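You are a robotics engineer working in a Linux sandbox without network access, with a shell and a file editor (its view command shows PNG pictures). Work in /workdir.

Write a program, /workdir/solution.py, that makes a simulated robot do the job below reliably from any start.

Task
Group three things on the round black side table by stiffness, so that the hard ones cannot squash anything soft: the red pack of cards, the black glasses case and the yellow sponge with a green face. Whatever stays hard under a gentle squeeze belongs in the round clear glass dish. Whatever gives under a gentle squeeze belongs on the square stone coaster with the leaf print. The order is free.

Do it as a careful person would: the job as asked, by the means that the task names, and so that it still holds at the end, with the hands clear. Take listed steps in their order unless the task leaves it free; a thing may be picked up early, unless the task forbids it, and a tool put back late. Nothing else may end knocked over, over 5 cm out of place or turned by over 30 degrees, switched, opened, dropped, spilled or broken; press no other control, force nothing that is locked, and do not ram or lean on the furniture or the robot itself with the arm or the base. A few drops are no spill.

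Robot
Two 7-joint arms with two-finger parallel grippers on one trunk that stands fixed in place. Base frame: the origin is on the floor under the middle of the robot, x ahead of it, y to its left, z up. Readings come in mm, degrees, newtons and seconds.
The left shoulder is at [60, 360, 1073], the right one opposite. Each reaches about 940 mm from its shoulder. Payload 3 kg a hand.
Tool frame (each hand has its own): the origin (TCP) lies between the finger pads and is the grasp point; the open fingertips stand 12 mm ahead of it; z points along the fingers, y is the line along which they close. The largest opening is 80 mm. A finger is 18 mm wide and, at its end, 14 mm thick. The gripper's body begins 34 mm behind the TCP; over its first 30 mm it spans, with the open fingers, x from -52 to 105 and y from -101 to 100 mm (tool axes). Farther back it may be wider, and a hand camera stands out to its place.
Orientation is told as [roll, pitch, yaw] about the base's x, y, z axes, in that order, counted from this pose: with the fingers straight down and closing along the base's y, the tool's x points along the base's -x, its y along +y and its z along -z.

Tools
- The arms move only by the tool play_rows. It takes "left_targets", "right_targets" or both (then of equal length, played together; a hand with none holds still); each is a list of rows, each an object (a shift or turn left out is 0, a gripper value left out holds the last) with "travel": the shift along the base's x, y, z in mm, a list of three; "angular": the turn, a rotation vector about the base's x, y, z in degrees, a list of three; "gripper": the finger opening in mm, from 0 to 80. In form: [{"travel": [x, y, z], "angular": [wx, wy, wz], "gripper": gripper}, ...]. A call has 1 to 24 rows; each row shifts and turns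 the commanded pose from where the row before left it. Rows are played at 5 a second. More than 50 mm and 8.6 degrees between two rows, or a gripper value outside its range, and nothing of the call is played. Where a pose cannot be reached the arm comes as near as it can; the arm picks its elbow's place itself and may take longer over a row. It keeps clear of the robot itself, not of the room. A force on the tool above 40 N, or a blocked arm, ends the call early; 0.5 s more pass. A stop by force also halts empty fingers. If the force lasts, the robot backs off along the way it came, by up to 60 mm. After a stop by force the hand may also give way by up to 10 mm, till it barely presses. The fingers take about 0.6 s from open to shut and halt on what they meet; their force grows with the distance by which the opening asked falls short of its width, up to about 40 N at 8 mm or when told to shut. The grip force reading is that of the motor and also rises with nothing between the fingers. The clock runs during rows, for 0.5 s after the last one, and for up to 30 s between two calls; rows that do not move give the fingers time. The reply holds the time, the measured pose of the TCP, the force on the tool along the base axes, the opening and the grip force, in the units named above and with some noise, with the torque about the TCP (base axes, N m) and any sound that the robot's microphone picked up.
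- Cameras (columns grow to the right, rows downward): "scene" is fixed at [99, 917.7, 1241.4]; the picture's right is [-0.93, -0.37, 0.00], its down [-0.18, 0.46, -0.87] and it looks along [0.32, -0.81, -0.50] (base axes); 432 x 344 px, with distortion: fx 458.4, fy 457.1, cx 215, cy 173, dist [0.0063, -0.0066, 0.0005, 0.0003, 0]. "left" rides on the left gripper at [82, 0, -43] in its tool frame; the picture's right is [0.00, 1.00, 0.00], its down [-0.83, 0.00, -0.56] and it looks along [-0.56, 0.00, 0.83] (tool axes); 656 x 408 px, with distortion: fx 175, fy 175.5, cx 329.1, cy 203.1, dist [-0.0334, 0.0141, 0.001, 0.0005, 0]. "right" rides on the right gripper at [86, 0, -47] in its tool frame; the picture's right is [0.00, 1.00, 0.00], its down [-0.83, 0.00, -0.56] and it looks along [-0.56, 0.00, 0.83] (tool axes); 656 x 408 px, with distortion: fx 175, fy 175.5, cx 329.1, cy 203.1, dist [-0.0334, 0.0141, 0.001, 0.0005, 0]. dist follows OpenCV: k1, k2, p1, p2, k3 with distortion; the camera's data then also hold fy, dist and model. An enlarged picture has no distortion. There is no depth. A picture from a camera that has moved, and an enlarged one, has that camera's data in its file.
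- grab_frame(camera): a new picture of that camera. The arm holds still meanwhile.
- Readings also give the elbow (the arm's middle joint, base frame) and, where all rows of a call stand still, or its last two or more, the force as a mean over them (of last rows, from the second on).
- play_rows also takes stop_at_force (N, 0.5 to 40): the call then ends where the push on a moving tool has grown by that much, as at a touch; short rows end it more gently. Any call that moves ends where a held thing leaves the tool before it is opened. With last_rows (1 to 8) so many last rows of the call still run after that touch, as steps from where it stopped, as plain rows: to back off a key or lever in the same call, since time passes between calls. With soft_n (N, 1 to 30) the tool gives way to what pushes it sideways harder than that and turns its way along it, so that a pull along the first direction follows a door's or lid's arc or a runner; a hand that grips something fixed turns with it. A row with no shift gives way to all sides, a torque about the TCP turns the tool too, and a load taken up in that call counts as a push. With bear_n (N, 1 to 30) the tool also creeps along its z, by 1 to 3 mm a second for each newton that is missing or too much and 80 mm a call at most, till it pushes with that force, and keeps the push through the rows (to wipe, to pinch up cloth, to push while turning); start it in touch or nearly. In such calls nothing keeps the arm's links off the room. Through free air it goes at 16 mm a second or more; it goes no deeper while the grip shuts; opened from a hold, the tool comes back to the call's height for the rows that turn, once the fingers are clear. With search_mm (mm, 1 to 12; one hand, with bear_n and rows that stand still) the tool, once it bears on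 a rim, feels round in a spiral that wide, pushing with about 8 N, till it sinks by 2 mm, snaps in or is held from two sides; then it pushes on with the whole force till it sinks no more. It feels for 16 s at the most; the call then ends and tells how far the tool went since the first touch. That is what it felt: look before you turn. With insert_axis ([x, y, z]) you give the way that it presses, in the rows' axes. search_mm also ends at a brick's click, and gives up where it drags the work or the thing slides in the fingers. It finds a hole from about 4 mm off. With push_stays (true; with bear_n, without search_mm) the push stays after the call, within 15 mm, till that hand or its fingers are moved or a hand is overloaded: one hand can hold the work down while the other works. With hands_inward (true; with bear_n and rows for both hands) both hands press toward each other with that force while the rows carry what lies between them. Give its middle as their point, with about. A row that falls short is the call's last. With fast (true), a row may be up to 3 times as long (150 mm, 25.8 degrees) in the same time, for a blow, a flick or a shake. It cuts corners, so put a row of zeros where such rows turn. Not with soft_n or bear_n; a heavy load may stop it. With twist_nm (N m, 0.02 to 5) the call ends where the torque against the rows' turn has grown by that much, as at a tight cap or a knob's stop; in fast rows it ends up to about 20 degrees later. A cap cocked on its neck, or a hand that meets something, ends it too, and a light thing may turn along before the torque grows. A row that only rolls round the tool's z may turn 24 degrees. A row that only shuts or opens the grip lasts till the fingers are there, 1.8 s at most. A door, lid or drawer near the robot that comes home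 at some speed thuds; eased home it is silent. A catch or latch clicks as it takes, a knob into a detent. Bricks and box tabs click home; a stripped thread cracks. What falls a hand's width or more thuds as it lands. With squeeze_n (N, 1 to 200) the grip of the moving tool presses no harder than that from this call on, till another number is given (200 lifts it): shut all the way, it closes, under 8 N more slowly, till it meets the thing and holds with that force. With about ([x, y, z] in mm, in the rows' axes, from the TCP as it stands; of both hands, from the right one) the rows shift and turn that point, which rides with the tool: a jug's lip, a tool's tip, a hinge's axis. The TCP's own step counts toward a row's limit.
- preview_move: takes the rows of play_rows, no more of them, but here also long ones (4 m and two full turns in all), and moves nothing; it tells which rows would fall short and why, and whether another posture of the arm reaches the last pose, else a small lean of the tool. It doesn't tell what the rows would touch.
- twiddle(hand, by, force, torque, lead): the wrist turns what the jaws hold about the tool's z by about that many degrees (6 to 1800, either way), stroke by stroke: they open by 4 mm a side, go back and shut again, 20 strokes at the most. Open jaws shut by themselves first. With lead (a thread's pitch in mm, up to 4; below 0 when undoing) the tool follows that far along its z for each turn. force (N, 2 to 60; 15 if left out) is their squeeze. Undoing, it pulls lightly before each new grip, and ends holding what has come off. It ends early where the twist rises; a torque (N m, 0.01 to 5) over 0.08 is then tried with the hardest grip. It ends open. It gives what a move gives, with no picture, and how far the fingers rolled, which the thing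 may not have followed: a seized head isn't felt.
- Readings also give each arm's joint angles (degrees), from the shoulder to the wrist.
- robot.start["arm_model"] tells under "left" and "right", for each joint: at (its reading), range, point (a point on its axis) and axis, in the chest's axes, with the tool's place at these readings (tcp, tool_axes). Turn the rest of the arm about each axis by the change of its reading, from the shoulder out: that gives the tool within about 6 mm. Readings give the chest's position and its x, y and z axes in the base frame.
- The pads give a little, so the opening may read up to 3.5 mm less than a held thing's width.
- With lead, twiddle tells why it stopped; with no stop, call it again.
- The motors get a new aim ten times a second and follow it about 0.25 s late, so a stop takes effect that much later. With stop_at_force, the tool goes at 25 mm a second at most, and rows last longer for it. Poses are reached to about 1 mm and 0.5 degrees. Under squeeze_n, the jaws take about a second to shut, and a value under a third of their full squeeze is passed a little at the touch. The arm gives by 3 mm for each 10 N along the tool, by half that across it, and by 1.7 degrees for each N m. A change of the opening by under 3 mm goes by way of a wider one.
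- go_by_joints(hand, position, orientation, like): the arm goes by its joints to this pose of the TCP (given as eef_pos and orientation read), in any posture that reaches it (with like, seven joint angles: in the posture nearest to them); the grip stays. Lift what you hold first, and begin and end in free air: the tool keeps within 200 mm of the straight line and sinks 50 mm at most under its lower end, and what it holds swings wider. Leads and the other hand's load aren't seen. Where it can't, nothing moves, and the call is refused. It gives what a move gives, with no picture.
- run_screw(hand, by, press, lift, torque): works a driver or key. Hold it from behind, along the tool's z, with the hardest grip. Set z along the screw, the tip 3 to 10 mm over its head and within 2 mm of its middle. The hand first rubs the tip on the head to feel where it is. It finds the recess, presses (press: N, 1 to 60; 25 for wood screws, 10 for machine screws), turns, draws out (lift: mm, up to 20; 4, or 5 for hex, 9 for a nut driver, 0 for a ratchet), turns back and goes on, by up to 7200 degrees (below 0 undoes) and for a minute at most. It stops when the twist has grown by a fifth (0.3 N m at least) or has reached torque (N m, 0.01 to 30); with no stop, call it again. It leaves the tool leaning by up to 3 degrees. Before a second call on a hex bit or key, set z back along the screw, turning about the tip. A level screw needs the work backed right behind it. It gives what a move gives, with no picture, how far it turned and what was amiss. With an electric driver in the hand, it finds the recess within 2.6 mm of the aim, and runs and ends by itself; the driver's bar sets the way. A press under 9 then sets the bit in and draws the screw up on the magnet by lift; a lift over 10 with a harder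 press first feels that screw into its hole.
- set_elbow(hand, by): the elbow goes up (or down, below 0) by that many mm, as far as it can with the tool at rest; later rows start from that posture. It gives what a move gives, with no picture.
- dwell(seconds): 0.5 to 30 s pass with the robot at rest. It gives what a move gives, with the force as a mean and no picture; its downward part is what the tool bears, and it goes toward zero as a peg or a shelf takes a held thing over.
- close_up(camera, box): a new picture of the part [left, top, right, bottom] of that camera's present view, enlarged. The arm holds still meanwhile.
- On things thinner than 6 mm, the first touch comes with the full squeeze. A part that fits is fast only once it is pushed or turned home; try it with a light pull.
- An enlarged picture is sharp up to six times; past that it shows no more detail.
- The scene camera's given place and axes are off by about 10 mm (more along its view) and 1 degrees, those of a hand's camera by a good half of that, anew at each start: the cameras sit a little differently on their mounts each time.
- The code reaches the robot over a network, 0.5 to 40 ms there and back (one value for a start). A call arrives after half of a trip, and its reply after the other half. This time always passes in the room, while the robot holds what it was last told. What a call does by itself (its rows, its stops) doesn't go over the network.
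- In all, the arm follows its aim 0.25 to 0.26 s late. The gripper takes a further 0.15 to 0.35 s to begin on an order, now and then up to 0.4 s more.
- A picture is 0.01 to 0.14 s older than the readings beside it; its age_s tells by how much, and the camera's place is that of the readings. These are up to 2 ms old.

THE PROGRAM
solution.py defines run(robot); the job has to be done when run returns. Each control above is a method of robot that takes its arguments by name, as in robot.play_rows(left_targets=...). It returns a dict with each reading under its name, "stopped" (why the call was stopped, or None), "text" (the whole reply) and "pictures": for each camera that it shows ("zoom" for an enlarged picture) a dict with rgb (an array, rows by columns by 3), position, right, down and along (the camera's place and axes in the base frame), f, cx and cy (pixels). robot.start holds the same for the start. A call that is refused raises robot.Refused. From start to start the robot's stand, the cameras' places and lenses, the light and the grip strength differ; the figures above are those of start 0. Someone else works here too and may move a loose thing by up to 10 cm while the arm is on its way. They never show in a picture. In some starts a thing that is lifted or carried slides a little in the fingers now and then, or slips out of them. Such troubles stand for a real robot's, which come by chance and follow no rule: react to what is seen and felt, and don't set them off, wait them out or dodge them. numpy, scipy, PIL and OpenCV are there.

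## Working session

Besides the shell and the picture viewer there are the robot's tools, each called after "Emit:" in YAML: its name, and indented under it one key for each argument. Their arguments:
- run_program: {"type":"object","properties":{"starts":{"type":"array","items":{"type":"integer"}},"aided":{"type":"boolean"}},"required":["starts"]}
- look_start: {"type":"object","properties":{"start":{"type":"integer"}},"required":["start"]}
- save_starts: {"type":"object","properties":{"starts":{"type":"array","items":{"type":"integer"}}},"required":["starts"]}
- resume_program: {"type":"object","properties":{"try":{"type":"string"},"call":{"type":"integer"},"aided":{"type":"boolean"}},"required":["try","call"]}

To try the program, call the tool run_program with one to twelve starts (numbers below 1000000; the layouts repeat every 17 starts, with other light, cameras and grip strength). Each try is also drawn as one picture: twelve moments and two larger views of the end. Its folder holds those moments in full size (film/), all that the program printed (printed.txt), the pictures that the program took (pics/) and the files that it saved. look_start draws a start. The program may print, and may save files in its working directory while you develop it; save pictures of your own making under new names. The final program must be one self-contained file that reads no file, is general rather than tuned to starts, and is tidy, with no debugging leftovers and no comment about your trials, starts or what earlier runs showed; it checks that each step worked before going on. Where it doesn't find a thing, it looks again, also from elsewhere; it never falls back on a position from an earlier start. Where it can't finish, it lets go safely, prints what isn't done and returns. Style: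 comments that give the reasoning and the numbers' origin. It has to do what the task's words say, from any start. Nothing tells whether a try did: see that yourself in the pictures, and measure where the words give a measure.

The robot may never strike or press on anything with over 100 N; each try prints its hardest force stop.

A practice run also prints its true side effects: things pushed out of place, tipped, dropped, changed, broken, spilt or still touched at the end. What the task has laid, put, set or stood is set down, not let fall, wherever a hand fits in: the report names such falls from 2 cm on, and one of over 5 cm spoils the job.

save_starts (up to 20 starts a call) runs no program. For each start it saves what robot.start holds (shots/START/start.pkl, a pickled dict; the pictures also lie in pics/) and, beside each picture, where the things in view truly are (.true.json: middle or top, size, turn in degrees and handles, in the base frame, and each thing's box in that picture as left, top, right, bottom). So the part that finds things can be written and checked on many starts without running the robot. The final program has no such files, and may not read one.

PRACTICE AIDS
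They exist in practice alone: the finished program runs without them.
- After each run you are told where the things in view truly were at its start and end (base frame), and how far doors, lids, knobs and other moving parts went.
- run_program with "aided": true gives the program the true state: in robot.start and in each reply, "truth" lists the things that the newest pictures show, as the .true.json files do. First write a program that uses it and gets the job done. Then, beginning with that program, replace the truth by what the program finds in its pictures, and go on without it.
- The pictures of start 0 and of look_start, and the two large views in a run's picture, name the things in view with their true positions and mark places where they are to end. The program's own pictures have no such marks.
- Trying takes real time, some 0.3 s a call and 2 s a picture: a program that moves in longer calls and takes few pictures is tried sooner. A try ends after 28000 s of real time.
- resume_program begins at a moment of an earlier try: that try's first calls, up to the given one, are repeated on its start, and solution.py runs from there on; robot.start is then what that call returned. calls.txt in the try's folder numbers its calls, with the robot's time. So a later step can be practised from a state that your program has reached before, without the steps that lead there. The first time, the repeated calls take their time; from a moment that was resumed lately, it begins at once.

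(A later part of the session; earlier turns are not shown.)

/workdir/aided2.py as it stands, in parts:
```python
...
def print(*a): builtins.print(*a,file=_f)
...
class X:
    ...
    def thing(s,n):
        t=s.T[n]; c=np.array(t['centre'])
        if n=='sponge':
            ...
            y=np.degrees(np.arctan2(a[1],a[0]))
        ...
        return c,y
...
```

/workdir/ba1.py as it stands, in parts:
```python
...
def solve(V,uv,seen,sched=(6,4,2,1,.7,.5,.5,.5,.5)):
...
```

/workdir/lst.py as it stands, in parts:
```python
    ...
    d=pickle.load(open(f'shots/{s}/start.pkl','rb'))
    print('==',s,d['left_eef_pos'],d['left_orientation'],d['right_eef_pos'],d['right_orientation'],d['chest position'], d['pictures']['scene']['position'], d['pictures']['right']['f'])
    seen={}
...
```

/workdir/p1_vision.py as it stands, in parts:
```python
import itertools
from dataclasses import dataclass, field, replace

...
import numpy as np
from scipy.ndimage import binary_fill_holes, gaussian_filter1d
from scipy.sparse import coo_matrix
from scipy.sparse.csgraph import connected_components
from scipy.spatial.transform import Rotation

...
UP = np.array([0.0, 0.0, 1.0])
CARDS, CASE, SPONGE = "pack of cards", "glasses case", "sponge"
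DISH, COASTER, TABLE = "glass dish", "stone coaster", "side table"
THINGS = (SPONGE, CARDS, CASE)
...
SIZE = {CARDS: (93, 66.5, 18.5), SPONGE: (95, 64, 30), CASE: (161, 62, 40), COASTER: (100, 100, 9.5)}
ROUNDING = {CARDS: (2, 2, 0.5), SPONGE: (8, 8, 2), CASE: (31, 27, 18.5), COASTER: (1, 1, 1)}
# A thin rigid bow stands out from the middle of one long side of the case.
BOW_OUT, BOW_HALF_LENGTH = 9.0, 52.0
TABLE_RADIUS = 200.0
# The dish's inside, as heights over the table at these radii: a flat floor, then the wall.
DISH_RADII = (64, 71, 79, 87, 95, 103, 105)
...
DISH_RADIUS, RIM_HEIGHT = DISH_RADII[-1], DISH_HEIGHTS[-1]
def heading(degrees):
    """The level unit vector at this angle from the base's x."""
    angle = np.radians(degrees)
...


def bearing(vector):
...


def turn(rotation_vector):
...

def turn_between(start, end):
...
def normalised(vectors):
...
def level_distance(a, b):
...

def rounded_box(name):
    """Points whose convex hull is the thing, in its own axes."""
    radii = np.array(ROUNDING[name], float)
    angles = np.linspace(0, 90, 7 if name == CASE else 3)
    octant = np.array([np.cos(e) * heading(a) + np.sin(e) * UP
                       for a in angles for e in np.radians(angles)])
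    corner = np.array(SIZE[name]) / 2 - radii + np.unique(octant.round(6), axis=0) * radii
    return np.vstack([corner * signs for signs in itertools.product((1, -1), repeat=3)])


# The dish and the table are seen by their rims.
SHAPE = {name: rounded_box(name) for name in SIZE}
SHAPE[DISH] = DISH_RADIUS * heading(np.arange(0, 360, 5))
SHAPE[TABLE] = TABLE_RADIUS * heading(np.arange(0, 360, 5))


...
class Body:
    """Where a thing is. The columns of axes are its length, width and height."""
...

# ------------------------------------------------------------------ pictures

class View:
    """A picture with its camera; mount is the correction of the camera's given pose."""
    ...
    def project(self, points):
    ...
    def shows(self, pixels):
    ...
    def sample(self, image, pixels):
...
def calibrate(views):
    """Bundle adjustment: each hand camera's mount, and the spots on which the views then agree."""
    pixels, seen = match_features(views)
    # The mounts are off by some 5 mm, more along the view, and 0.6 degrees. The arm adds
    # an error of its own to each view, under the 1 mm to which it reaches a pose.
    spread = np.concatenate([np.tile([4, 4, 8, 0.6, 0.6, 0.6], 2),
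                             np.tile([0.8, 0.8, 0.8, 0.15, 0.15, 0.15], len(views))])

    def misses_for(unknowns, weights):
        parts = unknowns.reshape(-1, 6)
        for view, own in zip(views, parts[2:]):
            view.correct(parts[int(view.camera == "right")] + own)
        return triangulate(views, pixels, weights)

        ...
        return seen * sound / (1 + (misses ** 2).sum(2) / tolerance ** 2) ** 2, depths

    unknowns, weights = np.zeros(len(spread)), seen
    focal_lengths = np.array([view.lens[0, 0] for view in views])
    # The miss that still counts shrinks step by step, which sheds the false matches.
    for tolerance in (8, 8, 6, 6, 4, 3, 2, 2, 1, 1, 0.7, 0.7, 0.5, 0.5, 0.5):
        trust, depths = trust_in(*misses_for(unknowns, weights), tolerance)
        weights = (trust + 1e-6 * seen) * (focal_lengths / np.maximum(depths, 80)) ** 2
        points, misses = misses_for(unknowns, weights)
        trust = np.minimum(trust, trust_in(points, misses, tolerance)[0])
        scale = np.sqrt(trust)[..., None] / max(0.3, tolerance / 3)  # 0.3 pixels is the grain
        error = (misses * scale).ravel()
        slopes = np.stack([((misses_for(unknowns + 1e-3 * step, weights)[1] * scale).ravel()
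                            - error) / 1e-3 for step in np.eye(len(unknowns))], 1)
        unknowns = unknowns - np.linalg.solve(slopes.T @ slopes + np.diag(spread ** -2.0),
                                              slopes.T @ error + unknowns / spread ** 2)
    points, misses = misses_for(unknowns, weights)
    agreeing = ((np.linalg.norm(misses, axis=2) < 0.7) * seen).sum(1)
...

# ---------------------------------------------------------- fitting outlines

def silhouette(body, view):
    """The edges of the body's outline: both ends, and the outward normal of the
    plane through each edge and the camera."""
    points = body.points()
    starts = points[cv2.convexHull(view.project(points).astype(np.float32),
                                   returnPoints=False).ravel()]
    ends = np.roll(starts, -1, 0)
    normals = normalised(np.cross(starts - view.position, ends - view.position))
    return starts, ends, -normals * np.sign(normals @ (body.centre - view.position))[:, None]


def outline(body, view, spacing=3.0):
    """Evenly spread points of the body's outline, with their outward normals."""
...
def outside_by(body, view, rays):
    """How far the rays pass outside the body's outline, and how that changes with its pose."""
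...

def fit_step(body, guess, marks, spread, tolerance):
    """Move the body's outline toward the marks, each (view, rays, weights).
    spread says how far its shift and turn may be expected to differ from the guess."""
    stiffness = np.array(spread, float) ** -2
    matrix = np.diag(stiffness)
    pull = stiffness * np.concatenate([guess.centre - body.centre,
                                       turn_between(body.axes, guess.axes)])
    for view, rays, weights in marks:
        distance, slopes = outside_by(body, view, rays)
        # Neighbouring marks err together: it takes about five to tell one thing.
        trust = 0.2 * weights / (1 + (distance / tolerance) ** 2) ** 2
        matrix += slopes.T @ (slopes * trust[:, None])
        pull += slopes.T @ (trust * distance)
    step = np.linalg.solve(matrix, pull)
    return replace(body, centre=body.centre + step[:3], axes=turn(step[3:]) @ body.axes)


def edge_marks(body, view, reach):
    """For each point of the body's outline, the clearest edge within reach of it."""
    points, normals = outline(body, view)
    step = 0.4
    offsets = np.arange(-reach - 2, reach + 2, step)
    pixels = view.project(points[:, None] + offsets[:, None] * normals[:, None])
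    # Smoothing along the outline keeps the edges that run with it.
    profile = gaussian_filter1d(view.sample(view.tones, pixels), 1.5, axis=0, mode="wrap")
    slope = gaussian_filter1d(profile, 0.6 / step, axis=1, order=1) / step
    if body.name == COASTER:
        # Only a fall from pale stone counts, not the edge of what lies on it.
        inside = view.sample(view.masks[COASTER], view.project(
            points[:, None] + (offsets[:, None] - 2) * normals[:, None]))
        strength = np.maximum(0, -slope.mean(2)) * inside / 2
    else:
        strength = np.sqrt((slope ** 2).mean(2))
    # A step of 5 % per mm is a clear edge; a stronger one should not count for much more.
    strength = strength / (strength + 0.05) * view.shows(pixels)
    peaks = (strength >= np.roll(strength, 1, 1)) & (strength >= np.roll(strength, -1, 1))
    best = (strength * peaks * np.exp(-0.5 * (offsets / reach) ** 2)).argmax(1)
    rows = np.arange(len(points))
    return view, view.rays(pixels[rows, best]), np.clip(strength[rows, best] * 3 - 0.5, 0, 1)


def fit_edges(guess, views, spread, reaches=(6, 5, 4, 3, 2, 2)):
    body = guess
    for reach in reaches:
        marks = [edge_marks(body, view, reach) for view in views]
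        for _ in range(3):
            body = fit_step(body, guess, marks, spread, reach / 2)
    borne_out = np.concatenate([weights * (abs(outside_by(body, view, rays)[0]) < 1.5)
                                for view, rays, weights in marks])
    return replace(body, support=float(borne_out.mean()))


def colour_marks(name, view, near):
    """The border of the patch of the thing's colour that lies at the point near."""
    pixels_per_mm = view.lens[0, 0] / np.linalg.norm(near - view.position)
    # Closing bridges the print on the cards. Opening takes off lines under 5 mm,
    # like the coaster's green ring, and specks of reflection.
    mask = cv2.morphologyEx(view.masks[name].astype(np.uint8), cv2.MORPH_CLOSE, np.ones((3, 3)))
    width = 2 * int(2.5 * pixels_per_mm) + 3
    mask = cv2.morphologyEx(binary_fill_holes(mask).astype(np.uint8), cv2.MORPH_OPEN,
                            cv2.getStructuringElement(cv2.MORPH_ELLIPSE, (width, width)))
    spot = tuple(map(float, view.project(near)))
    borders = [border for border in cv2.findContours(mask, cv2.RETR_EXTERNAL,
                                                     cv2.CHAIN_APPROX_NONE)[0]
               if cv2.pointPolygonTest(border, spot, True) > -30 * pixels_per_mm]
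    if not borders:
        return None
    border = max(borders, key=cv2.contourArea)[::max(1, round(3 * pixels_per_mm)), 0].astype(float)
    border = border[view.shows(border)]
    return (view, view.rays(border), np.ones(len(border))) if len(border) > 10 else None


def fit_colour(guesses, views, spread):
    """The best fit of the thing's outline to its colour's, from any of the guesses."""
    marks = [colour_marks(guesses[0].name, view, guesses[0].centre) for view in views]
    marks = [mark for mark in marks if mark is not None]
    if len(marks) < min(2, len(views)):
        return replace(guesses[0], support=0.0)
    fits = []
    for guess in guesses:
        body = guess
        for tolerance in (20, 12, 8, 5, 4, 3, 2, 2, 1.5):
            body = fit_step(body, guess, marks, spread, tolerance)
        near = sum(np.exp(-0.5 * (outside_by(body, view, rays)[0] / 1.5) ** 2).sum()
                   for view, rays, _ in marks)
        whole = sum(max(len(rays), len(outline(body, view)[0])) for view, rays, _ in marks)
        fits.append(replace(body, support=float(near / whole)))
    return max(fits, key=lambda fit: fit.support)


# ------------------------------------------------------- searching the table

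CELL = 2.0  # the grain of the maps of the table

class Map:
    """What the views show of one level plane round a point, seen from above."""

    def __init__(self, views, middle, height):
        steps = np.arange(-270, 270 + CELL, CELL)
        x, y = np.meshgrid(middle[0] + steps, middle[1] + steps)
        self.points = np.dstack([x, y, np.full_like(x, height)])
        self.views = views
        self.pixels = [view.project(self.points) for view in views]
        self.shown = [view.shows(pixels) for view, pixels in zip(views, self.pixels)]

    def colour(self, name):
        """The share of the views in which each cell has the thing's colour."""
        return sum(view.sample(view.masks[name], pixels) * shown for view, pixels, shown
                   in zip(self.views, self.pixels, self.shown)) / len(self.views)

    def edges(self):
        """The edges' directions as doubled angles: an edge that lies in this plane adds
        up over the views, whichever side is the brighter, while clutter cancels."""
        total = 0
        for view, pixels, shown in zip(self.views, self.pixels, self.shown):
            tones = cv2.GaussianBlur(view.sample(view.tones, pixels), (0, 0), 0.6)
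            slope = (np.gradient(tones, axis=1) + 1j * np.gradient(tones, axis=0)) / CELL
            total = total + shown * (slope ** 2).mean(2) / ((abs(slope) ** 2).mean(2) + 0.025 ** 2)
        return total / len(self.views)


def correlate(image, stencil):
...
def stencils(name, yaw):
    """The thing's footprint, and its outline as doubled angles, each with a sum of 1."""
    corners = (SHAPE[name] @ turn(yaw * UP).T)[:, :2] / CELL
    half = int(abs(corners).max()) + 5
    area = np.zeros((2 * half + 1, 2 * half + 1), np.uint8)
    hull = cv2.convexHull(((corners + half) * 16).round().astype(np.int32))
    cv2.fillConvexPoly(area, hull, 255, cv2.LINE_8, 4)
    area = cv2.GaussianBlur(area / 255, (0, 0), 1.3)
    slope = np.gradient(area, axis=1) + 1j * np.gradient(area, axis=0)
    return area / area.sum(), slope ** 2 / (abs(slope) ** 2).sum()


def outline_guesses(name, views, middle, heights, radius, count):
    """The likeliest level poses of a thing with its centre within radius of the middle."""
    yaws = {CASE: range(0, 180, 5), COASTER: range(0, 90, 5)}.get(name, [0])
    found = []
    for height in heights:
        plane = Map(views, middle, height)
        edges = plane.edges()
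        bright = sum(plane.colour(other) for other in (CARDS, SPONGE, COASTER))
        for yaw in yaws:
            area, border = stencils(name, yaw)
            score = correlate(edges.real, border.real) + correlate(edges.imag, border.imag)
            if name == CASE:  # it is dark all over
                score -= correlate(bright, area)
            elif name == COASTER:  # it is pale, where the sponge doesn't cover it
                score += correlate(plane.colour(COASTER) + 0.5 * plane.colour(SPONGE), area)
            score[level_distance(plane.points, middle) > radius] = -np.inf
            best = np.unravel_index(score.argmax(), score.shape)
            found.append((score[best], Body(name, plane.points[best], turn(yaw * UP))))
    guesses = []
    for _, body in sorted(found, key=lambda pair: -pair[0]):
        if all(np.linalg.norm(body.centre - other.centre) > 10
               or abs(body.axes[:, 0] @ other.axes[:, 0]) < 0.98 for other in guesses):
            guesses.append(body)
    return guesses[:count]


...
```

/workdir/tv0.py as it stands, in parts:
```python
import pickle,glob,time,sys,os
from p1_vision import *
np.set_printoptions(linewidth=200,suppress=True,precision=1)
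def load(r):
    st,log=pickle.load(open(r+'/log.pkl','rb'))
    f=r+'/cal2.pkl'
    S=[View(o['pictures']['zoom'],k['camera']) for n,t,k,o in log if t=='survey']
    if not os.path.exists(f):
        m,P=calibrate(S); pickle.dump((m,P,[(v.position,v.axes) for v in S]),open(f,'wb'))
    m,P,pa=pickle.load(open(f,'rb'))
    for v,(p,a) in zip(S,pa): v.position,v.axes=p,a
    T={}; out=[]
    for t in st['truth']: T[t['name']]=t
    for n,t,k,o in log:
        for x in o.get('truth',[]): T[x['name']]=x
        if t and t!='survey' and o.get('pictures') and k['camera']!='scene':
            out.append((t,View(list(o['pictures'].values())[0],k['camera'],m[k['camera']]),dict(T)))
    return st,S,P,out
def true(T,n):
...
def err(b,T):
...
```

View /workdir/v/a.png

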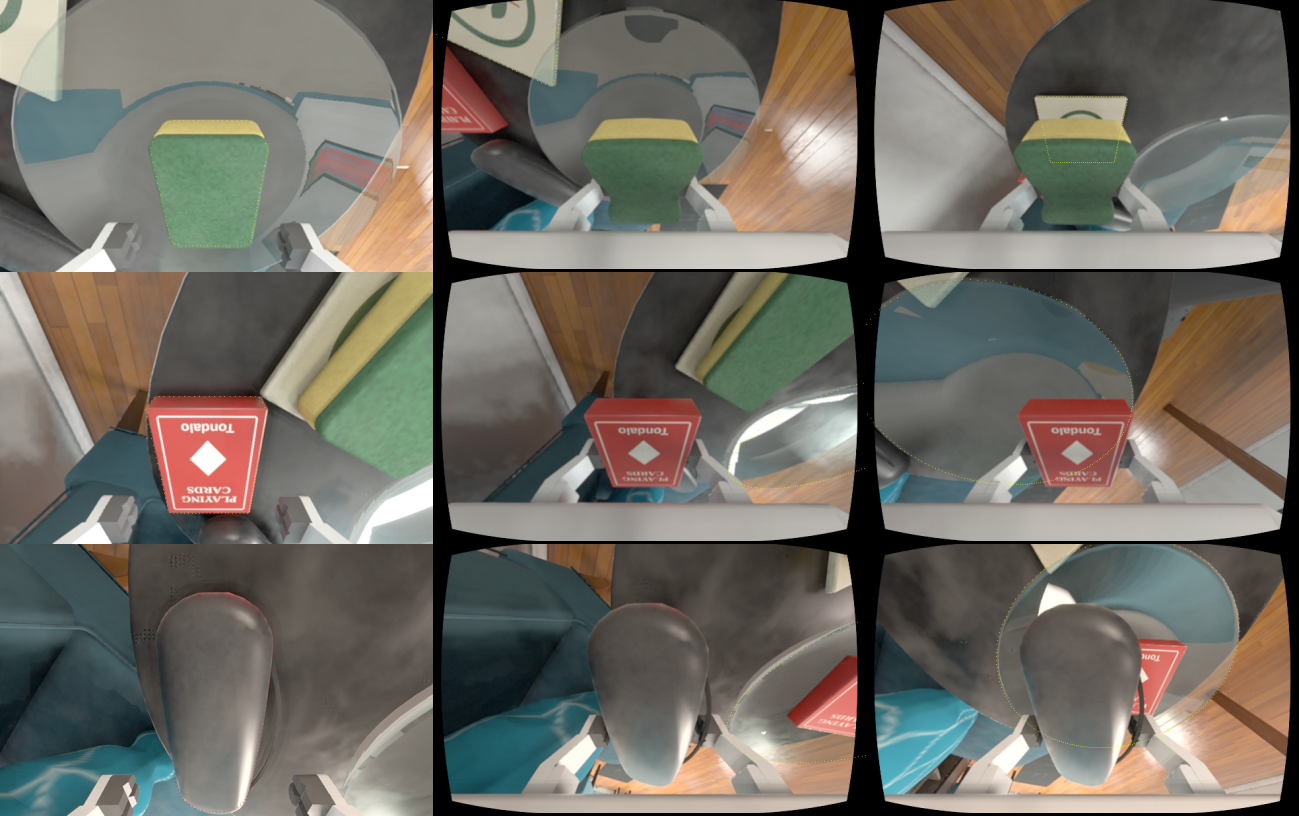

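```bash
cd /workdir && export OMP_NUM_THREADS=1 && df -h . | tail -1 && grep -h RESULT runs/006_start{8,9,10,12}/dbg.txt && python - <<'E'
s=open('p1_vision.py').read()
def rep(a,b):
    global s
    assert s.count(a)==1,(s.count(a),a)
    s=s.replace(a,b)
rep('''from scipy.ndimage import binary_fill_holes, gaussian_filter1d
''','''from scipy.linalg import block_diag
from scipy.ndimage import binary_fill_holes, gaussian_filter1d
''')
rep('''from scipy.spatial.transform''','''from scipy.spatial import ConvexHull
from scipy.spatial.transform''')
rep('''DISH, COASTER, TABLE = "glass dish", "stone coaster", "side table"''','''DISH, COASTER = "glass dish", "stone coaster"''')
rep('''# A thin rigid bow stands out from the middle of one long side of the case.
BOW_OUT, BOW_HALF_LENGTH = 9.0, 52.0
TABLE_RADIUS = 200.0
''','''# A thin rigid bow stands out from one long side of the case. This is its middle line,
# in the case's axes; to the fingers it makes the case 10.5 mm wider.
BOW = np.array([[x, 40 - x * x / 250, 5.7] for x in range(-42, 43, 3)])
BOW_OUT = 10.5
TABLE_RADIUS = 215.0
''')
rep('''# The dish and the table are seen by their rims.
''','''# The dish is seen by its rim.
''')
rep('''SHAPE[TABLE] = TABLE_RADIUS * heading(np.arange(0, 360, 5))
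''','')
a=s.index('def fit_step('); b=s.index('def edge_marks(')
s=s[:a]+'''def in_sight(view, rays, hiders):
    """Which of the rays pass clear of the bodies that lie in front."""
    clear = np.ones(len(rays), bool)
    for hider in hiders:
        clear &= outside_by(hider, view, rays)[0] > 3
    return clear


def visible_length(body, view, hiders):
    """How many points of the body's outline the view can show. It counts as a quarter
    of them at the least, so that a glimpse is no proof."""
    points = outline(body, view)[0]
    shown = view.shows(view.project(points))
    shown &= in_sight(view, normalised(points - view.position), hiders)
    return max(shown.sum(), len(points) / 4)


def fit_step(body, guess, marks, spread, tolerance):
    """Move the body's outline toward the marks, each (view, rays, weights). spread says how
    far it may be expected to be from the guess: along, across and up; in roll, pitch and yaw."""
    level = block_diag(*[turn(bearing(guess.axes[:, 0]) * UP)] * 2)
    matrix = level @ np.diag(np.array(spread, float) ** -2) @ level.T
    pull = matrix @ np.concatenate([guess.centre - body.centre,
                                    turn_between(body.axes, guess.axes)])
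    for view, rays, weights in marks:
        distance, slopes = outside_by(body, view, rays)
        # Neighbouring marks err together: it takes about five to tell one thing.
        trust = 0.2 * weights / (1 + (distance / tolerance) ** 2) ** 2
        matrix += slopes.T @ (slopes * trust[:, None])
        pull += slopes.T @ (trust * distance)
    step = np.linalg.solve(matrix, pull)
    return replace(body, centre=body.centre + step[:3], axes=turn(step[3:]) @ body.axes)


'''+s[b:]
rep('def edge_marks(body, view, reach):','def edge_marks(body, view, reach, hiders):')
rep('''    return view, view.rays(pixels[rows, best]), np.clip(strength[rows, best] * 3 - 0.5, 0, 1)
''','''    rays = view.rays(pixels[rows, best])
    return view, rays, np.clip(strength[rows, best] * 3 - 0.5, 0, 1) * in_sight(view, rays, hiders)
''')
a=s.index('def fit_edges('); b=s.index('def colour_marks(')
s=s[:a]+'''def fit_edges(guess, views, spread, hiders):
    """Fit the thing's outline to the edges near the guess."""
    body = guess
    for reach in (6, 5, 4, 3, 2, 2):
        marks = [edge_marks(body, view, reach, hiders) for view in views]
        for _ in range(3):
            body = fit_step(body, guess, marks, spread, reach / 2)
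    near = sum(weights @ (abs(outside_by(body, view, rays)[0]) < 1.5)
               for view, rays, weights in marks)
    return replace(body, support=near / sum(visible_length(body, view, hiders) for view in views))


'''+s[b:]
rep('def colour_marks(name, view, near):','def colour_marks(name, view, near, hiders):')
rep('''    border = border[view.shows(border)]
    return (view, view.rays(border), np.ones(len(border))) if len(border) > 10 else None
''','''    rays = view.rays(border)
    rays = rays[view.shows(border) & in_sight(view, rays, hiders)]
    return (view, rays, np.ones(len(rays))) if len(rays) > 10 else None
''')
a=s.index('def fit_colour('); b=s.index('# ------------------------------------------------------- searching')
s=s[:a]+'''def fit_colour(guess, views, spread, hiders):
    """Fit the thing's outline to that of the patch of its colour near the guess."""
    marks = [colour_marks(guess.name, view, guess.centre, hiders) for view in views]
    marks = [mark for mark in marks if mark is not None]
    if not marks:
        return replace(guess, support=0.0)
    body = guess
    for tolerance in (20, 12, 8, 5, 4, 3, 2, 2, 1.5):
        body = fit_step(body, guess, marks, spread, tolerance)
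    near = sum(np.exp(-0.5 * (outside_by(body, view, rays)[0] / 1.5) ** 2).sum()
               for view, rays, _ in marks)
    return replace(body, support=near / max(
        sum(len(rays) for _, rays, _ in marks),
        sum(visible_length(body, view, hiders) for view in views)))


def fit(guess, views, spread, hiders=()):
    """The cards and the sponge stand out by their colours. The black case on the black
    table, the clear dish and the pale coaster are told better by their edges."""
    method = fit_colour if guess.name in (CARDS, SPONGE) else fit_edges
    return method(guess, views, spread, hiders)


def turned_to_bow(case, views):
    """The case's outline is the same four ways round: take the one at which the views show
    its bow, as a line that is brighter than what lies 2.5 mm to either side."""
    def line_strength(axes):
        points = case.centre + BOW @ axes.T
        best = []
        for view in views:
            across = normalised(np.cross(np.gradient(points, axis=0), points - view.position))
            pixels = view.project(points[:, None] + np.arange(-6, 7)[:, None] * across[:, None]
                                  * 2.5 / 3)
            tones = view.sample(view.tones, pixels).mean(2)
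            ridge = tones[:, 3:-3] - np.maximum(tones[:, :-6], tones[:, 6:])
            best.append((np.tanh(ridge / 0.05) * view.shows(pixels[:, 3:-3])).mean(0).max())
        return sum(best)

    ways = [case.axes * signs for signs in ((1, 1, 1), (-1, -1, 1), (1, -1, -1), (-1, 1, -1))]
    return replace(case, axes=max(ways, key=line_strength))


'''+s[b:]
a=s.index('class Map:'); b=s.index('    def colour(self, name):')
s=s[:a]+'''def grid(middle, half, cell=CELL):
    """The points of a level square round the middle, in rows of y and columns of x."""
    steps = np.arange(-half, half + cell / 2, cell)
    x, y = np.meshgrid(steps, steps)
    return middle + np.dstack([x, y, 0 * x])


class Map:
    """What the views show at the points of a level grid, seen from above."""

    def __init__(self, views, points):
        self.views, self.points = views, points
        self.pixels = [view.project(points) for view in views]
        self.shown = [view.shows(pixels) for view, pixels in zip(views, self.pixels)]

'''+s[b:]
a=s.index('def outline_guesses(')
s=s[:a]+'''def outline_guesses(name, views, middle):
    """The likeliest poses of the case, the dish or the coaster, by their outlines."""
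    yaws = {CASE: range(0, 180, 5), COASTER: range(0, 90, 5), DISH: [0]}[name]
    # The case may lie on the table, in the dish or on another thing.
    rises = {CASE: (20, 35, 50, 65), COASTER: [SIZE[COASTER][2] / 2], DISH: [RIM_HEIGHT]}[name]
    found = []
    for rise in rises:
        plane = Map(views, grid(middle + rise * UP, TABLE_RADIUS + 90))
        edges = plane.edges()
        cards, sponge, coaster = (plane.colour(other) for other in (CARDS, SPONGE, COASTER))
        for yaw in yaws:
            area, border = stencils(name, yaw)
            score = correlate(edges.real, border.real) + correlate(edges.imag, border.imag)
            if name == CASE:  # it is dark all over
                score -= correlate(cards + sponge + coaster, area)
            elif name == COASTER:  # it is pale, where the sponge doesn't cover it
                score += correlate(coaster + 0.5 * sponge, area)
            score[level_distance(plane.points, middle) > TABLE_RADIUS] = -np.inf
            best = np.unravel_index(score.argmax(), score.shape)
            found.append((score[best], Body(name, plane.points[best], turn(yaw * UP))))
    guesses = []
    for _, body in sorted(found, key=lambda pair: -pair[0]):
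        if all(np.linalg.norm(body.centre - other.centre) > 10
               or abs(body.axes[:, 0] @ other.axes[:, 0]) < 0.98 for other in guesses):
            guesses.append(body)
    if name != CASE:
        return guesses[:1]
    return [replace(body, axes=body.axes @ turn([0, pitch, 0]))
            for body in guesses[:4] for pitch in (0, 15, -15)]


def colour_guesses(name, views, middle):
    """Poses to try at the biggest patch of the thing's colour: flat, on a side and on end."""
    spots = []
    for rise in (-10, 10, 25, 40, 55):
        plane = Map(views, grid(middle + rise * UP, TABLE_RADIUS + 60))
        score = cv2.GaussianBlur(plane.colour(name) ** 2, (0, 0), 20 / CELL)
        best = np.unravel_index(score.argmax(), score.shape)
        spots.append((score[best], plane.points[best]))
    centre = max(spots, key=lambda pair: pair[0])[1]
    return [Body(name, centre, turn(yaw * UP) @ turn(attitude))
            for attitude in ((0, 0, 0), (40, 0, 0), (-40, 0, 0), (90, 0, 0), (0, 90, 0))
            for yaw in range(0, 180, 45)]


def rough_places(views):
    """Where the views agree on red and on green at one height, anywhere within the arms'
    reach: the rough places of the cards and the sponge, or None."""
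    cell, layers = 8, []
    for height in range(300, 900, 10):
        plane = Map(views, grid(np.array([600.0, 0, height]), 480, cell))
        spots = []
        for name in (CARDS, SPONGE):
            # One view alone proves nothing: count the pairs of views that agree.
            votes = plane.colour(name) * len(views)
            score = cv2.GaussianBlur(votes * np.maximum(0, votes - 1) / 2, (0, 0), 20 / cell)
            best = np.unravel_index(score.argmax(), score.shape)
            spots.append((score[best], plane.points[best]))
        (red, cards), (green, sponge) = spots
        if min(red, green) > 0.4 and level_distance(cards, sponge) < 2 * TABLE_RADIUS:
            layers.append((red * green, cards, sponge))
    return max(layers, key=lambda layer: layer[0])[1:] if layers else None
'''
open('p1_vision.py','w').write(s)
E
cat > tv7.py <<'E'
from tv0 import *
import json
for s in range(17):
    st=pickle.load(open(f'shots/{s}/start.pkl','rb')); T={}
    for c in ['scene','left','right']:
        for t in json.load(open(f'shots/{s}/pics/000_{c}.true.json'))['things']: T[t['name']]=t
    V={c:View(p,c) for c,p in st['pictures'].items()}; t0=time.time(); o=''
    for cs in (['scene','left','right'],['left','right'],['scene','left'],['scene','right']):
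        r=rough_places([V[c] for c in cs])
        o+=' | None' if r is None else f" | {(r[0]-T[CARDS]['centre']).astype(int)} {(r[1]-T[SPONGE]['centre'])[:2].astype(int)}"
    print(s,o,round((time.time()-t0)/4,1))
E
python tv7.py
```

```text
/dev/vda        252G  2.2G   79G   3% /
RESULT sponge [-1.  1. 21.] None
RESULT pack of cards [-31.   7.  -1.] 9
RESULT glasses case [27. -6. 13.] 4
RESULT sponge [ 2.  0. 21.] None
RESULT pack of cards [-30.   7.  -2.] 9
RESULT glasses case [26. -9. 13.] 5
RESULT sponge [ 1.  0. 21.] None
RESULT pack of cards [-32.   7.  -1.] 9
RESULT glasses case [27. -5. 13.] 4
RESULT sponge [ 0.  1. 21.] None
RESULT pack of cards [-30.   7.  -2.] 9
RESULT glasses case [28. -6. 13.] 3
0  | [-15  23   6] [-9  2] | [-7 15  6] [-9  2] | [ -7  -9 -24] [ -1 -22] | [-15   7  -4] [-25  10] 0.1
1  | [ 5 20  6] [-12   7] | [ 5 28  6] [-12   7] | [-3 20 -4] [-12  -1] | [ 5 12 16] [-12   7] 0.1
2  | [10  7  6] [0 2] | [10 15  6] [0 2] | [2 7 6] [-8 -6] | [10 -1 26] [ 0 -6] 0.1
3  | [ 1 -1 26] [  7 -14] | None | [-23  63  76] [-9 10] | None 0.1
4  | [ 5 12  6] [-4 -1] | [13 12  6] [ 4 -1] | [ 5 20 16] [-4  7] | [ 5  4 -4] [-12   7] 0.1
5  | [18 15  6] [8 2] | [18 23  6] [ 8 10] | [10  7 -4] [0 2] | [18  7 16] [8 2] 0.1
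6  | [ 1 15  6] [-9  2] | [ 1 15  6] [-1  2] | [ 1 31 16] [-9  2] | [ 1 15  6] [-17  10] 0.1
7  | [13 12 16] [12 -1] | [ 5 12 16] [ 4 -1] | [21 12 16] [12 -1] | [21 12 -4] [ 4 -1] 0.1
8  | [ 2  7 16] [-8 -6] | [ 2  7 16] [-8 -6] | [ 2 -9  6] [ -8 -14] | [ 2  7 26] [ 0 -6] 0.1
9  | [-11 -28   6] [-4 -1] | [13  4 -4] [-4 -1] | None | None 0.1
10  | [ 2 -1  6] [ -8 -14] | [ 2 15  6] [-8 10] | [ -6 -33 -24] [ -8 -30] | [10 -1 26] [ -8 -14] 0.1
11  | [13  4 -4] [-4 -1] | [-3 20 16] [-4  7] | [13 -4 -4] [ -4 -17] | [13  4 -4] [-4 -1] 0.1
12  | [10  7  6] [-8 -6] | [10  7 -4] [0 2] | [2 7 6] [-8 -6] | [10 -9 16] [ -8 -14] 0.1
13  | [ 5 12  6] [-12  -1] | [5 4 6] [ 4 -1] | [-19  20  16] [-12  -9] | [ 5 12 16] [-12  -9] 0.1
14  | [-14   7   6] [-16   2] | [ 2 15  6] [-8  2] | [-14   7   6] [-16   2] | [-6 -1 26] [-16 -14] 0.1
15  | [10 15 16] [-8  2] | [10 15  6] [-8 10] | [-6 23 16] [-8  2] | [10 15 16] [-8 10] 0.1
16  | [ 2  7 16] [-8 -6] | [10 15  6] [ 0 10] | [-14   7   6] [-16  -6] | [ 2 -1 36] [ 0 -6] 0.1
```

```bash
cd /workdir && export OMP_NUM_THREADS=1 && python - <<'E'
s=open('p1_vision.py').read()
def rep(a,b):
    global s
    assert s.count(a)==1,(s.count(a),a)
    s=s.replace(a,b)
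a=s.index('def rounded_box('); b=s.index('# ------------------------------------------------------------------ pictures')
s=s[:a]+'''def swing(start, end):
    """The least turn that takes one unit vector to the other."""
    axis = np.cross(start, end)
    return turn(normalised(axis) * np.degrees(np.arctan2(np.linalg.norm(axis), start @ end)))


def rounded_box(name):
    """Points some 6 mm apart all over the thing's surface, in its own axes."""
    half, radii = np.array(SIZE[name]) / 2, np.array(ROUNDING[name])
    box = np.array(list(itertools.product(*[np.linspace(-h, h, int(h / 3) + 2) for h in half])))
    box = box[np.isclose(abs(box), half).any(1)]
    core = np.clip(box, radii - half, half - radii)
    return core + radii * normalised((box - core) / radii)


# The corners make a thing's outline, and the dish is seen by its rim.
# The skin is all that can touch something else.
SKIN = {name: rounded_box(name) for name in SIZE}
CORNERS = {name: skin[ConvexHull(skin).vertices] for name, skin in SKIN.items()}
CORNERS[DISH] = DISH_RADIUS * heading(np.arange(0, 360, 5))
SKIN[CASE] = np.vstack([SKIN[CASE], BOW])


@dataclass
class Body:
    """Where a thing is. The columns of axes are its length, width and height."""
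    name: str
    centre: np.ndarray
    axes: np.ndarray
    support: float = 0.0  # the share of its outline that the pictures bore out

    def corners(self):
        return self.centre + CORNERS[self.name] @ self.axes.T

    def skin(self):
        return self.centre + SKIN[self.name] @ self.axes.T

    def bottom(self):
        return self.corners()[:, 2].min() - (RIM_HEIGHT if self.name == DISH else 0)

    def upright(self):
        """The normal of the face that is most nearly on top."""
        axis = self.axes[:, abs(self.axes[2]).argmax()]
        return axis * np.sign(axis[2])

    def tilt(self):
        return np.degrees(np.arccos(min(1.0, self.upright()[2])))


'''+s[b:]
rep("from dataclasses import dataclass, field, replace","from dataclasses import dataclass, replace")
rep("    points = body.points()\n","    points = body.corners()\n")
rep("(SHAPE[name] @ turn(yaw * UP).T)","(CORNERS[name] @ turn(yaw * UP).T)")
a=s.index("    points, misses = misses_for(unknowns, weights)\n    agreeing"); b=s.index('# ---------------------------------------------------------- fitting outlines')
s=s[:a]+'''    misses_for(unknowns, weights)
    return {"left": unknowns[:6], "right": unknowns[6:12]}


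'''+s[b:]
rep('''"""Bundle adjustment: each hand camera's mount, and the spots on which the views then agree."""''','''"""Bundle adjustment: correct the views till they agree, and give each camera's mount."""''')
rep('''    mask = cv2.morphologyEx(binary_fill_holes(mask).astype(np.uint8), cv2.MORPH_OPEN,
                            cv2.getStructuringElement(cv2.MORPH_ELLIPSE, (width, width)))
''','''    cv2.drawContours(mask, borders_of(mask), -1, 1, cv2.FILLED)
    mask = cv2.morphologyEx(mask, cv2.MORPH_OPEN, disc(int(2.5 * pixels_per_mm) + 1))
''')
rep('''    width = 2 * int(2.5 * pixels_per_mm) + 3
''','')
rep('''    borders = [border for border in cv2.findContours(mask, cv2.RETR_EXTERNAL,
                                                     cv2.CHAIN_APPROX_NONE)[0]
''','''    borders = [border for border in borders_of(mask)
''')
rep('''def colour_marks(''','''def disc(radius):
    return cv2.getStructuringElement(cv2.MORPH_ELLIPSE, (2 * radius + 1, 2 * radius + 1))


def borders_of(mask):
    return cv2.findContours(mask, cv2.RETR_EXTERNAL, cv2.CHAIN_APPROX_NONE)[0]


def colour_marks(''')
rep("import binary_fill_holes, gaussian_filter1d","import gaussian_filter1d")
open('p1_vision.py','w').write(s)
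E
cat > p2_scene.py <<'E'


# ------------------------------------------------- what stands on the table

# How far a fit may stray from its guess: along, across and up; in roll, pitch and yaw.
FREE = {CARDS: (30, 30, 20, 30, 30, 30), SPONGE: (30, 30, 20, 30, 30, 30),
        CASE: (10, 10, 10, 3, 8, 8)}  # the case is too round for its outline to tell its roll
SLIDING = (15, 15, 0.01, 0.01, 0.01, 15)
SLIDING_OR_RISING = (15, 15, 8, 0.01, 0.01, 15)
# Clutter bears out some of any outline, more of it by edges than by colour.
LEAST_SUPPORT = {CARDS: 0.35, SPONGE: 0.35, CASE: 0.5, DISH: 0.5, COASTER: 0.5}
SURE_SUPPORT = 0.7


def tops(body, points):
    """The height of the body's top over each of the points; minus infinity beside it."""
    if body.name == DISH:
        return body.bottom() + np.interp(level_distance(points, body.centre),
                                         DISH_RADII, DISH_HEIGHTS, right=-np.inf)
    faces = ConvexHull(body.skin()).equations
    slopes = np.where(abs(faces[:, 2]) < 1e-6, 1e-6, faces[:, 2])
    limits = -(points[:, :2] @ faces[:, :2].T + faces[:, 3]) / slopes
    top = limits[:, slopes > 0].min(1)
    return np.where(top >= limits[:, slopes < 0].max(1), top, -np.inf)


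class Relief:
    """The heights of the table and the bodies on it, each widened by so many cells."""

    def __init__(self, middle, bodies, margin):
        points = grid(middle, TABLE_RADIUS + 150)
        self.origin = points[0, 0, :2]
        heights = points[..., 2].copy()
        for body in bodies:
            corners = body.corners()
            near = ((points > corners.min(0) - BOW_OUT)
                    & (points < corners.max(0) + BOW_OUT))[..., :2].all(-1)
            heights[near] = np.maximum(heights[near], tops(body, points[near]))
        self.heights = cv2.dilate(heights, disc(margin))

    def clearance(self, points):
        """How far a set of points (the last axis but one) could sink before it touches."""
        cells = ((points[..., :2] - self.origin) / CELL).round().astype(int)
        cells = np.clip(cells, 0, len(self.heights) - 1)
        return (points[..., 2] - self.heights[cells[..., 1], cells[..., 0]]).min(-1)


class Scene:
    """The middle of the table top, and each body as it was last seen."""

    def __init__(self, views, middle):
        self.middle, self.bodies, self.missing = np.array(middle), {}, []
        # The coloured things are found at any height. The lower of them tells the table's
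        # well enough to find the rest, and the median of all five tells it to a mm or two.
        for names, pick in (((CARDS, SPONGE), min), ((CASE, DISH, COASTER), np.median)):
            for name in names:
                body = self.search(name, views, FREE.get(name, SLIDING_OR_RISING), [])
                if body.support >= LEAST_SUPPORT[name]:
                    self.bodies[name] = body
            if self.bodies:
                self.middle[2] = pick([body.bottom() for body in self.bodies.values()])
        if len(self.bodies) == 5:
            corners = np.vstack([body.corners() for body in self.bodies.values()])
            self.middle[:2] = cv2.minEnclosingCircle(corners[:, :2].astype(np.float32))[0]
        for name in self.bodies.keys() & {DISH, COASTER}:
            self.bodies[name].centre[2] += self.middle[2] - self.bodies[name].bottom()
        self.update(views)

    def relief(self, without=None, margin=1):
        return Relief(self.middle, [body for name, body in self.bodies.items()
                                    if name != without], margin)

    def search(self, name, views, spread, hiders):
        """The best fit of the body anywhere on the table; its last place is tried first."""
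        fits = [fit(self.bodies[name], views, spread, hiders)] if name in self.bodies else []
        if not fits or fits[0].support < SURE_SUPPORT:
            guesses = colour_guesses if name in (CARDS, SPONGE) else outline_guesses
            fits += [fit(guess, views, spread, hiders)
                     for guess in guesses(name, views, self.middle)]
        return max(fits, key=lambda body: body.support)

    def update(self, views):
        """Find every body anew. One that the views don't show is listed as missing."""
        found, hiders = {}, {}
        for name in (CASE, SPONGE, CARDS, COASTER, DISH):  # the tall things hide the low ones
            hiders[name] = [found[other] for other in THINGS if other in found]
            body = self.search(name, views, FREE.get(name, SLIDING), hiders[name])
            if body.support >= LEAST_SUPPORT[name]:
                found[name] = body
        self.bodies.update(found)
        self.missing = [name for name in hiders if name not in found]
        for name in found.keys() & THINGS:
            self.bodies[name] = self.laid_flat(found[name], views, hiders[name])
        if CASE in found:
            self.bodies[CASE] = turned_to_bow(self.bodies[CASE], views)

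    def laid_flat(self, body, views, hiders):
        """Outlines tell height and tilt less well than the rule that things lie on something:
        take the body as resting level, if the views bear that out about as well."""
        level = replace(body, axes=swing(body.upright(), UP) @ body.axes)
        drop = self.relief(body.name, 0).clearance(level.skin())
        if body.tilt() > 10 or abs(drop) > 8:
            return body
        level = fit(replace(level, centre=level.centre - drop * UP), views, SLIDING, hiders)
        return level if level.support > body.support - 0.08 else body

    def lies_in(self, name, place):
        """Whether the thing is borne by the dish or the coaster."""
        thing, holder = self.bodies[name], self.bodies[place]
        if place == DISH:
            return (level_distance(thing.centre, holder.centre) < DISH_RADII[0] + 5
                    and thing.bottom() < holder.centre[2] - 5)
        return abs((thing.centre - holder.centre) @ holder.axes)[:2].max() < 35

    def lies_well(self, name, place):
        """Whether it is flat on the middle of the coaster, or down within the dish's rim."""
        thing, holder = self.bodies[name], self.bodies[place]
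        if place == DISH:
            return (thing.centre[2] < holder.centre[2] - 1
                    and level_distance(thing.corners(), holder.centre).max() < DISH_RADIUS + 3)
        return level_distance(thing.centre, holder.centre) < 15 and thing.tilt() < 12

    def leaves_room(self, name):
        """Whether the thing keeps to one half of the dish, give or take 10 mm:
        a rounded thing beside it overhangs it by that much."""
        offsets = self.bodies[name].corners() - self.bodies[DISH].centre
        return (offsets @ heading(np.arange(0, 360, 10)).T).min(0).max() > -10

    def is_covered(self, name):
        """Whether another thing lies on it."""
        thing = self.bodies[name]
        return any(other.centre[2] > thing.centre[2] + 8
                   and np.isfinite(tops(thing, other.skin())).mean() > 0.2
                   for other in self.bodies.values()
                   if other.name in THINGS and other is not thing)


# ------------------------------------------------ where the hand should go

DOWN = np.diag([-1.0, 1.0, -1.0])  # the tool's axes at an orientation of zero
WIDEST = 80.0


@dataclass
class Pose:
    """A pose of the TCP. The columns of axes are the tool's x, y and z."""
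    position: np.ndarray
    axes: np.ndarray

    def moved(self, shift):
        return Pose(self.position + shift, self.axes)

    def at_height(self, height):
        return self.moved((height - self.position[2]) * UP)

    def carrying(self, hold):
        """Where a body that is given in the tool's axes would be."""
        return replace(hold, centre=self.position + self.axes @ hold.centre,
                       axes=self.axes @ hold.axes)

    def differs_from(self, other):
        """The distance to another pose, with a degree counted as a mm."""
        return (np.linalg.norm(self.position - other.position)
                + np.linalg.norm(turn_between(self.axes, other.axes)))


def hand_points(opening):
    """Points on the fingers, which thicken toward their roots, and under the gripper's
    body and its camera, in the tool's axes."""
    fingers = [(x, side * (opening / 2 + share * (14 + (12 - z) / 4)), z)
               for x in (-9, 0, 9) for side in (-1, 1) for share in (0, 0.5, 1)
               for z in (12, 0, -12, -24)]
    body = [(x, y, -34) for x in range(-52, 106, 13) for y in range(-100, 101, 10)
            if abs(x) < 40 or abs(y) <= 60]
    return np.array(fingers + body, float)


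def square_grasps(thing):
    """For each way to close on two opposite faces from above: the tool's pose square to the
    thing at its middle, its width between the pads, and its half height along the fingers."""
    for across in (1, 2):  # all three things are too long to be taken end to end
        if abs(thing.axes[2, across]) > 0.75:
            continue
        width, middle = SIZE[thing.name][across], thing.centre
        if thing.name == CASE and across == 1:
            # Aim 1 mm further toward the bow: a finger that lands on it rolls the case over,
            # while one that lands on the other, round side only nudges it.
            width, middle = width + BOW_OUT, middle + (BOW_OUT / 2 + 1) * thing.axes[:, 1]
        along = max({0, 1, 2} - {across}, key=lambda axis: abs(thing.axes[2, axis]))
        z = -thing.axes[:, along] * np.sign(thing.axes[2, along])
        for y in (thing.axes[:, across], -thing.axes[:, across]):
            yield (Pose(middle, np.column_stack([np.cross(y, z), y, z])),
                   width, SIZE[thing.name][along] / 2)


def plan_grasp(scene, name, arms, failed):
    """The best grasp as (arm, pose, width), or None if no arm reaches any. It should be square,
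    central and deep, with room for the open fingers, and unlike those that have failed."""
    thing, relief, hand = scene.bodies[name], scene.relief(name), hand_points(WIDEST)
    shifts, shallows = np.array(list(itertools.product((0, -10, 10, -20, 20), (0, 2, 4, 7)))).T
    options = []
    for square, width, half_height in square_grasps(thing):
        for roll, pitch in itertools.product(range(-15, 16, 5), range(-30, 31, 10)):
            axes = square.axes @ turn([roll, pitch, 0])
            lean = np.degrees(np.arccos(min(1.0, -axes[2, 2])))
            if lean > 40:
                continue
            # With the TCP 6 mm over the middle, the fingertips stop 3 mm above the table
            # at the thinnest thing. A tall one must stay clear of the gripper's body.
            rises = max(6, half_height - 26) + shallows
            positions = (square.position + np.outer(shifts, square.axes[:, 0])
                         - np.outer(rises, axes[:, 2]))
            room = np.minimum(relief.clearance(positions[:, None] + hand @ axes.T),
                              34 + (thing.corners() @ axes[:, 2]).min() - positions @ axes[:, 2])
            costs = (0.3 * abs(roll) + 0.1 * abs(pitch) + 0.05 * lean + 0.1 * abs(shifts)
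                     + 0.6 * shallows + 2 * np.maximum(0, 2 - room))
            for arm in arms:
                options += [(cost, arm, Pose(position, axes), width) for cost, position
                            in zip(costs + arm.strain(positions, axes), positions) if cost < np.inf]
    # The hand turned half round is the same grasp, so failures count for both.
    failed = failed + [Pose(pose.position, pose.axes * (-1, -1, 1)) for pose in failed]
    options = sorted(options, key=lambda option: option[0])[:400]
    best = min(options, default=None, key=lambda option: option[0] + sum(
        max(0, 10 - option[2].differs_from(pose) / 2) for pose in failed))
    return best and best[1:]


def plan_release(scene, hold, place, arm, opening, leave_room):
    """The pose at which the held thing would come to rest on the place, or None."""
    holder, relief, hand = scene.bodies[place], scene.relief(hold.name), hand_points(opening)
    held = Pose(np.zeros(3), DOWN).carrying(hold)
    flat = swing(held.upright(), UP) @ DOWN
    if place == COASTER:
        yaws, rolls, offsets = bearing(holder.axes[:, 0]) + np.arange(0, 360, 90), [0], np.zeros(1)
    else:
        # Two things fit side by side, each across the radius and leaning with the wall.
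        yaws, rolls, offsets = range(0, 360, 10), range(-16, 17, 4), np.arange(-44.0, 45, 2)
    options = []
    for yaw, roll in itertools.product(yaws, rolls):
        axes = turn(yaw * UP) @ turn([roll, 0, 0]) @ flat
        centres = holder.centre + np.outer(offsets, heading(yaw + 90))
        skin = SKIN[hold.name] @ (axes @ hold.axes).T
        centres -= np.outer(relief.clearance(centres[:, None] + skin), UP)
        positions = centres - axes @ hold.centre
        room = relief.clearance(positions[:, None] + hand @ axes.T)
        costs = (centres[:, 2] + 0.1 * abs(roll) + 0.7 * np.maximum(0, -room)
                 + arm.strain(positions, axes)
                 + 0.02 * abs(arm.yaw(positions[0], axes) - arm.yaw(arm.aim.position, arm.aim.axes)))
        if leave_room:
            # It slides some 6 mm back down the wall when it is let go.
            costs += 2 * abs(abs(offsets) - SIZE[hold.name][1] / 2 - 5)
        options.append((costs.min(), Pose(positions[costs.argmin()], axes)))
    cost, pose = min(options, key=lambda option: option[0])
    return pose if cost < np.inf else None
E
cat > p3_job.py <<'E'


# ------------------------------------------------------------------ the arms

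class Setback(Exception):
    """A step didn't work, and the table needs a new look."""


class Arm:
    """One arm with its gripper and camera."""

    def __init__(self, robot, side):
        self.robot, self.side = robot, side
        self.sign = 1 if side == "left" else -1
        self.shoulder = np.array(robot.start["chest position"]) + [60, self.sign * 360, 0]
        self.read(robot.start)
        self.aim = self.pose  # the commanded pose, from which the next rows count
        self.parked = False
        self.mount = np.zeros(6)
        view = View(robot.start["pictures"][side], side)
        self.lens, self.frame = view.lens, view.rgb.shape[1::-1]
        self.camera = Pose((view.position - self.pose.position) @ self.pose.axes,
                           self.pose.axes.T @ view.axes)

    def read(self, reply):
        orientation = Rotation.from_euler("xyz", reply[f"{self.side}_orientation"], degrees=True)
        self.pose = Pose(np.array(reply[f"{self.side}_eef_pos"], float),
                         orientation.as_matrix() @ DOWN)
        self.gap = reply[f"{self.side}_finger_gap"]

    def easiest_yaw(self, position):
        """The yaw at which the last joint is in the middle of its range of -209 to 119."""
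        return bearing(position - self.shoulder) - self.sign * 45

    def yaw(self, position, axes):
        """The tool's yaw, counted the way round that the last joint allows."""
        yaw = bearing(-swing(axes[:, 2], -UP) @ axes[:, 0])
        easiest = self.easiest_yaw(position)
        return easiest + (yaw - easiest + 180) % 360 - 180

    def strain(self, positions, axes):
        """A cost for poses near the end of the reach or of the wrist's turn; infinite beyond.
        The wrist lies 207 mm behind the TCP and 88 mm to the side, and gets 700 mm from
        the shoulder. The last joint keeps 12 degrees off its stops."""
        to_shoulder = self.shoulder - (positions - 207 * axes[:, 2])
        along = to_shoulder @ axes[:, 2]
        reach = np.hypot(along, np.sqrt((to_shoulder ** 2).sum(1) - along ** 2) - 88)
        twist = abs(self.yaw(positions[0], axes) - self.easiest_yaw(positions[0]))
        return np.where((reach > 700) | (twist > 152), np.inf,
                        0.005 * reach + 0.05 * np.maximum(0, reach - 660) + 0.005 * twist)

    def play(self, rows, **options):
        reply = self.robot.play_rows(**{f"{self.side}_targets": rows}, **options)
        self.read(reply)
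        if reply["stopped"]:
            self.aim = self.pose
        return reply["stopped"]

    def go(self, goal, step=40, **options):
        """Go straight to the goal by so many mm a row; gives why it stopped, if it did."""
        self.parked = False
        ends = (self.aim, goal)
        yaws = [self.yaw(pose.position, pose.axes) for pose in ends]
        leans = [turn_between(np.eye(3), swing(-UP, pose.axes[:, 2])) for pose in ends]
        shift = goal.position - self.aim.position
        angle = abs(yaws[1] - yaws[0]) + np.linalg.norm(leans[1] - leans[0])
        count = int(max(np.linalg.norm(shift) / step, angle / 8)) + 1  # 8.6 degrees is the limit
        path = [turn(lean) @ turn(yaw * UP) for lean, yaw
                in zip(np.linspace(*leans, count + 1), np.linspace(*yaws, count + 1))]
        rows = [{"travel": (shift / count).tolist(), "angular": turn_between(a, b).tolist()}
                for a, b in zip(path, path[1:])]
        for first in range(0, count, 23):
            stopped = self.play(rows[first:first + 23] + [{}], **options)  # and a row to settle
            if stopped:
                return stopped
        # Each move ends up to 1 mm off its aim by chance, so the reading is half believed.
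        self.aim = Pose((goal.position + self.pose.position) / 2,
                        turn(turn_between(goal.axes, self.pose.axes) / 2) @ goal.axes)
        return None

    def grip(self, opening, seconds, **options):
        """Open or shut the fingers, give them that much time, and give the gap."""
        self.play([{"gripper": opening}] + [{}] * round(5 * seconds), **options)
        return self.gap

    def look(self, middle, radius):
        """An enlarged picture of the level circle round the middle."""
        ring = middle + radius * heading(np.arange(0, 360, 20))
        seen = ((ring - self.pose.position) @ self.pose.axes - self.camera.position
                ) @ self.camera.axes @ self.lens.T
        pixels = np.clip(seen[:, :2] / np.maximum(seen[:, 2:], 1), 0, self.frame)
        box = [int(edge) for edge in (*pixels.min(0), *pixels.max(0))]
        reply = self.robot.close_up(camera=self.side, box=box)
        return View(reply["pictures"]["zoom"], self.side, self.mount)

    def look_around(self):
        """The camera's whole picture."""
        reply = self.robot.grab_frame(camera=self.side)
        return View(reply["pictures"][self.side], self.side, self.mount)

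    def look_from(self, viewpoint, middle, radius):
        """Take the camera to the viewpoint over the middle, and look."""
        azimuth, slant, yaw, distance = viewpoint
        lean = turn(slant * heading(azimuth + 90))
        # Pitched by 18 degrees, the camera sees the whole table clear of its own fingers.
        axes = lean @ turn(yaw * UP) @ turn([0, 18, 0]) @ DOWN
        self.go(Pose(middle + distance * lean[:, 2] - axes @ self.camera.position, axes))
        return self.look(middle, radius)

    def park(self, table_height):
        """Wait before the shoulder, well above the table and out of the other arm's way."""
        if not self.parked:
            self.go(Pose(np.array([430, self.shoulder[1], table_height + 315]), DOWN))
            self.parked = True


# ------------------------------------------------------------------- the job

# Viewpoints, as the camera's azimuth from the table, its slant from upright, the tool's yaw
# and the distance. Views from opposite sides tell heights. One place seen with the wrist
# turned half round, and a near view, tell how the camera sits on its mount.
SURVEY = {"left": ((90, 20, -100, 340), (180, 25, -10, 340), (90, 20, 80, 340)),
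          "right": ((-90, 20, -80, 340), (180, 25, 10, 340), (-90, 20, 100, 340))}
NEAR_VIEW = {"left": (-90, 15, 80, 200), "right": (90, 15, 100, 200)}
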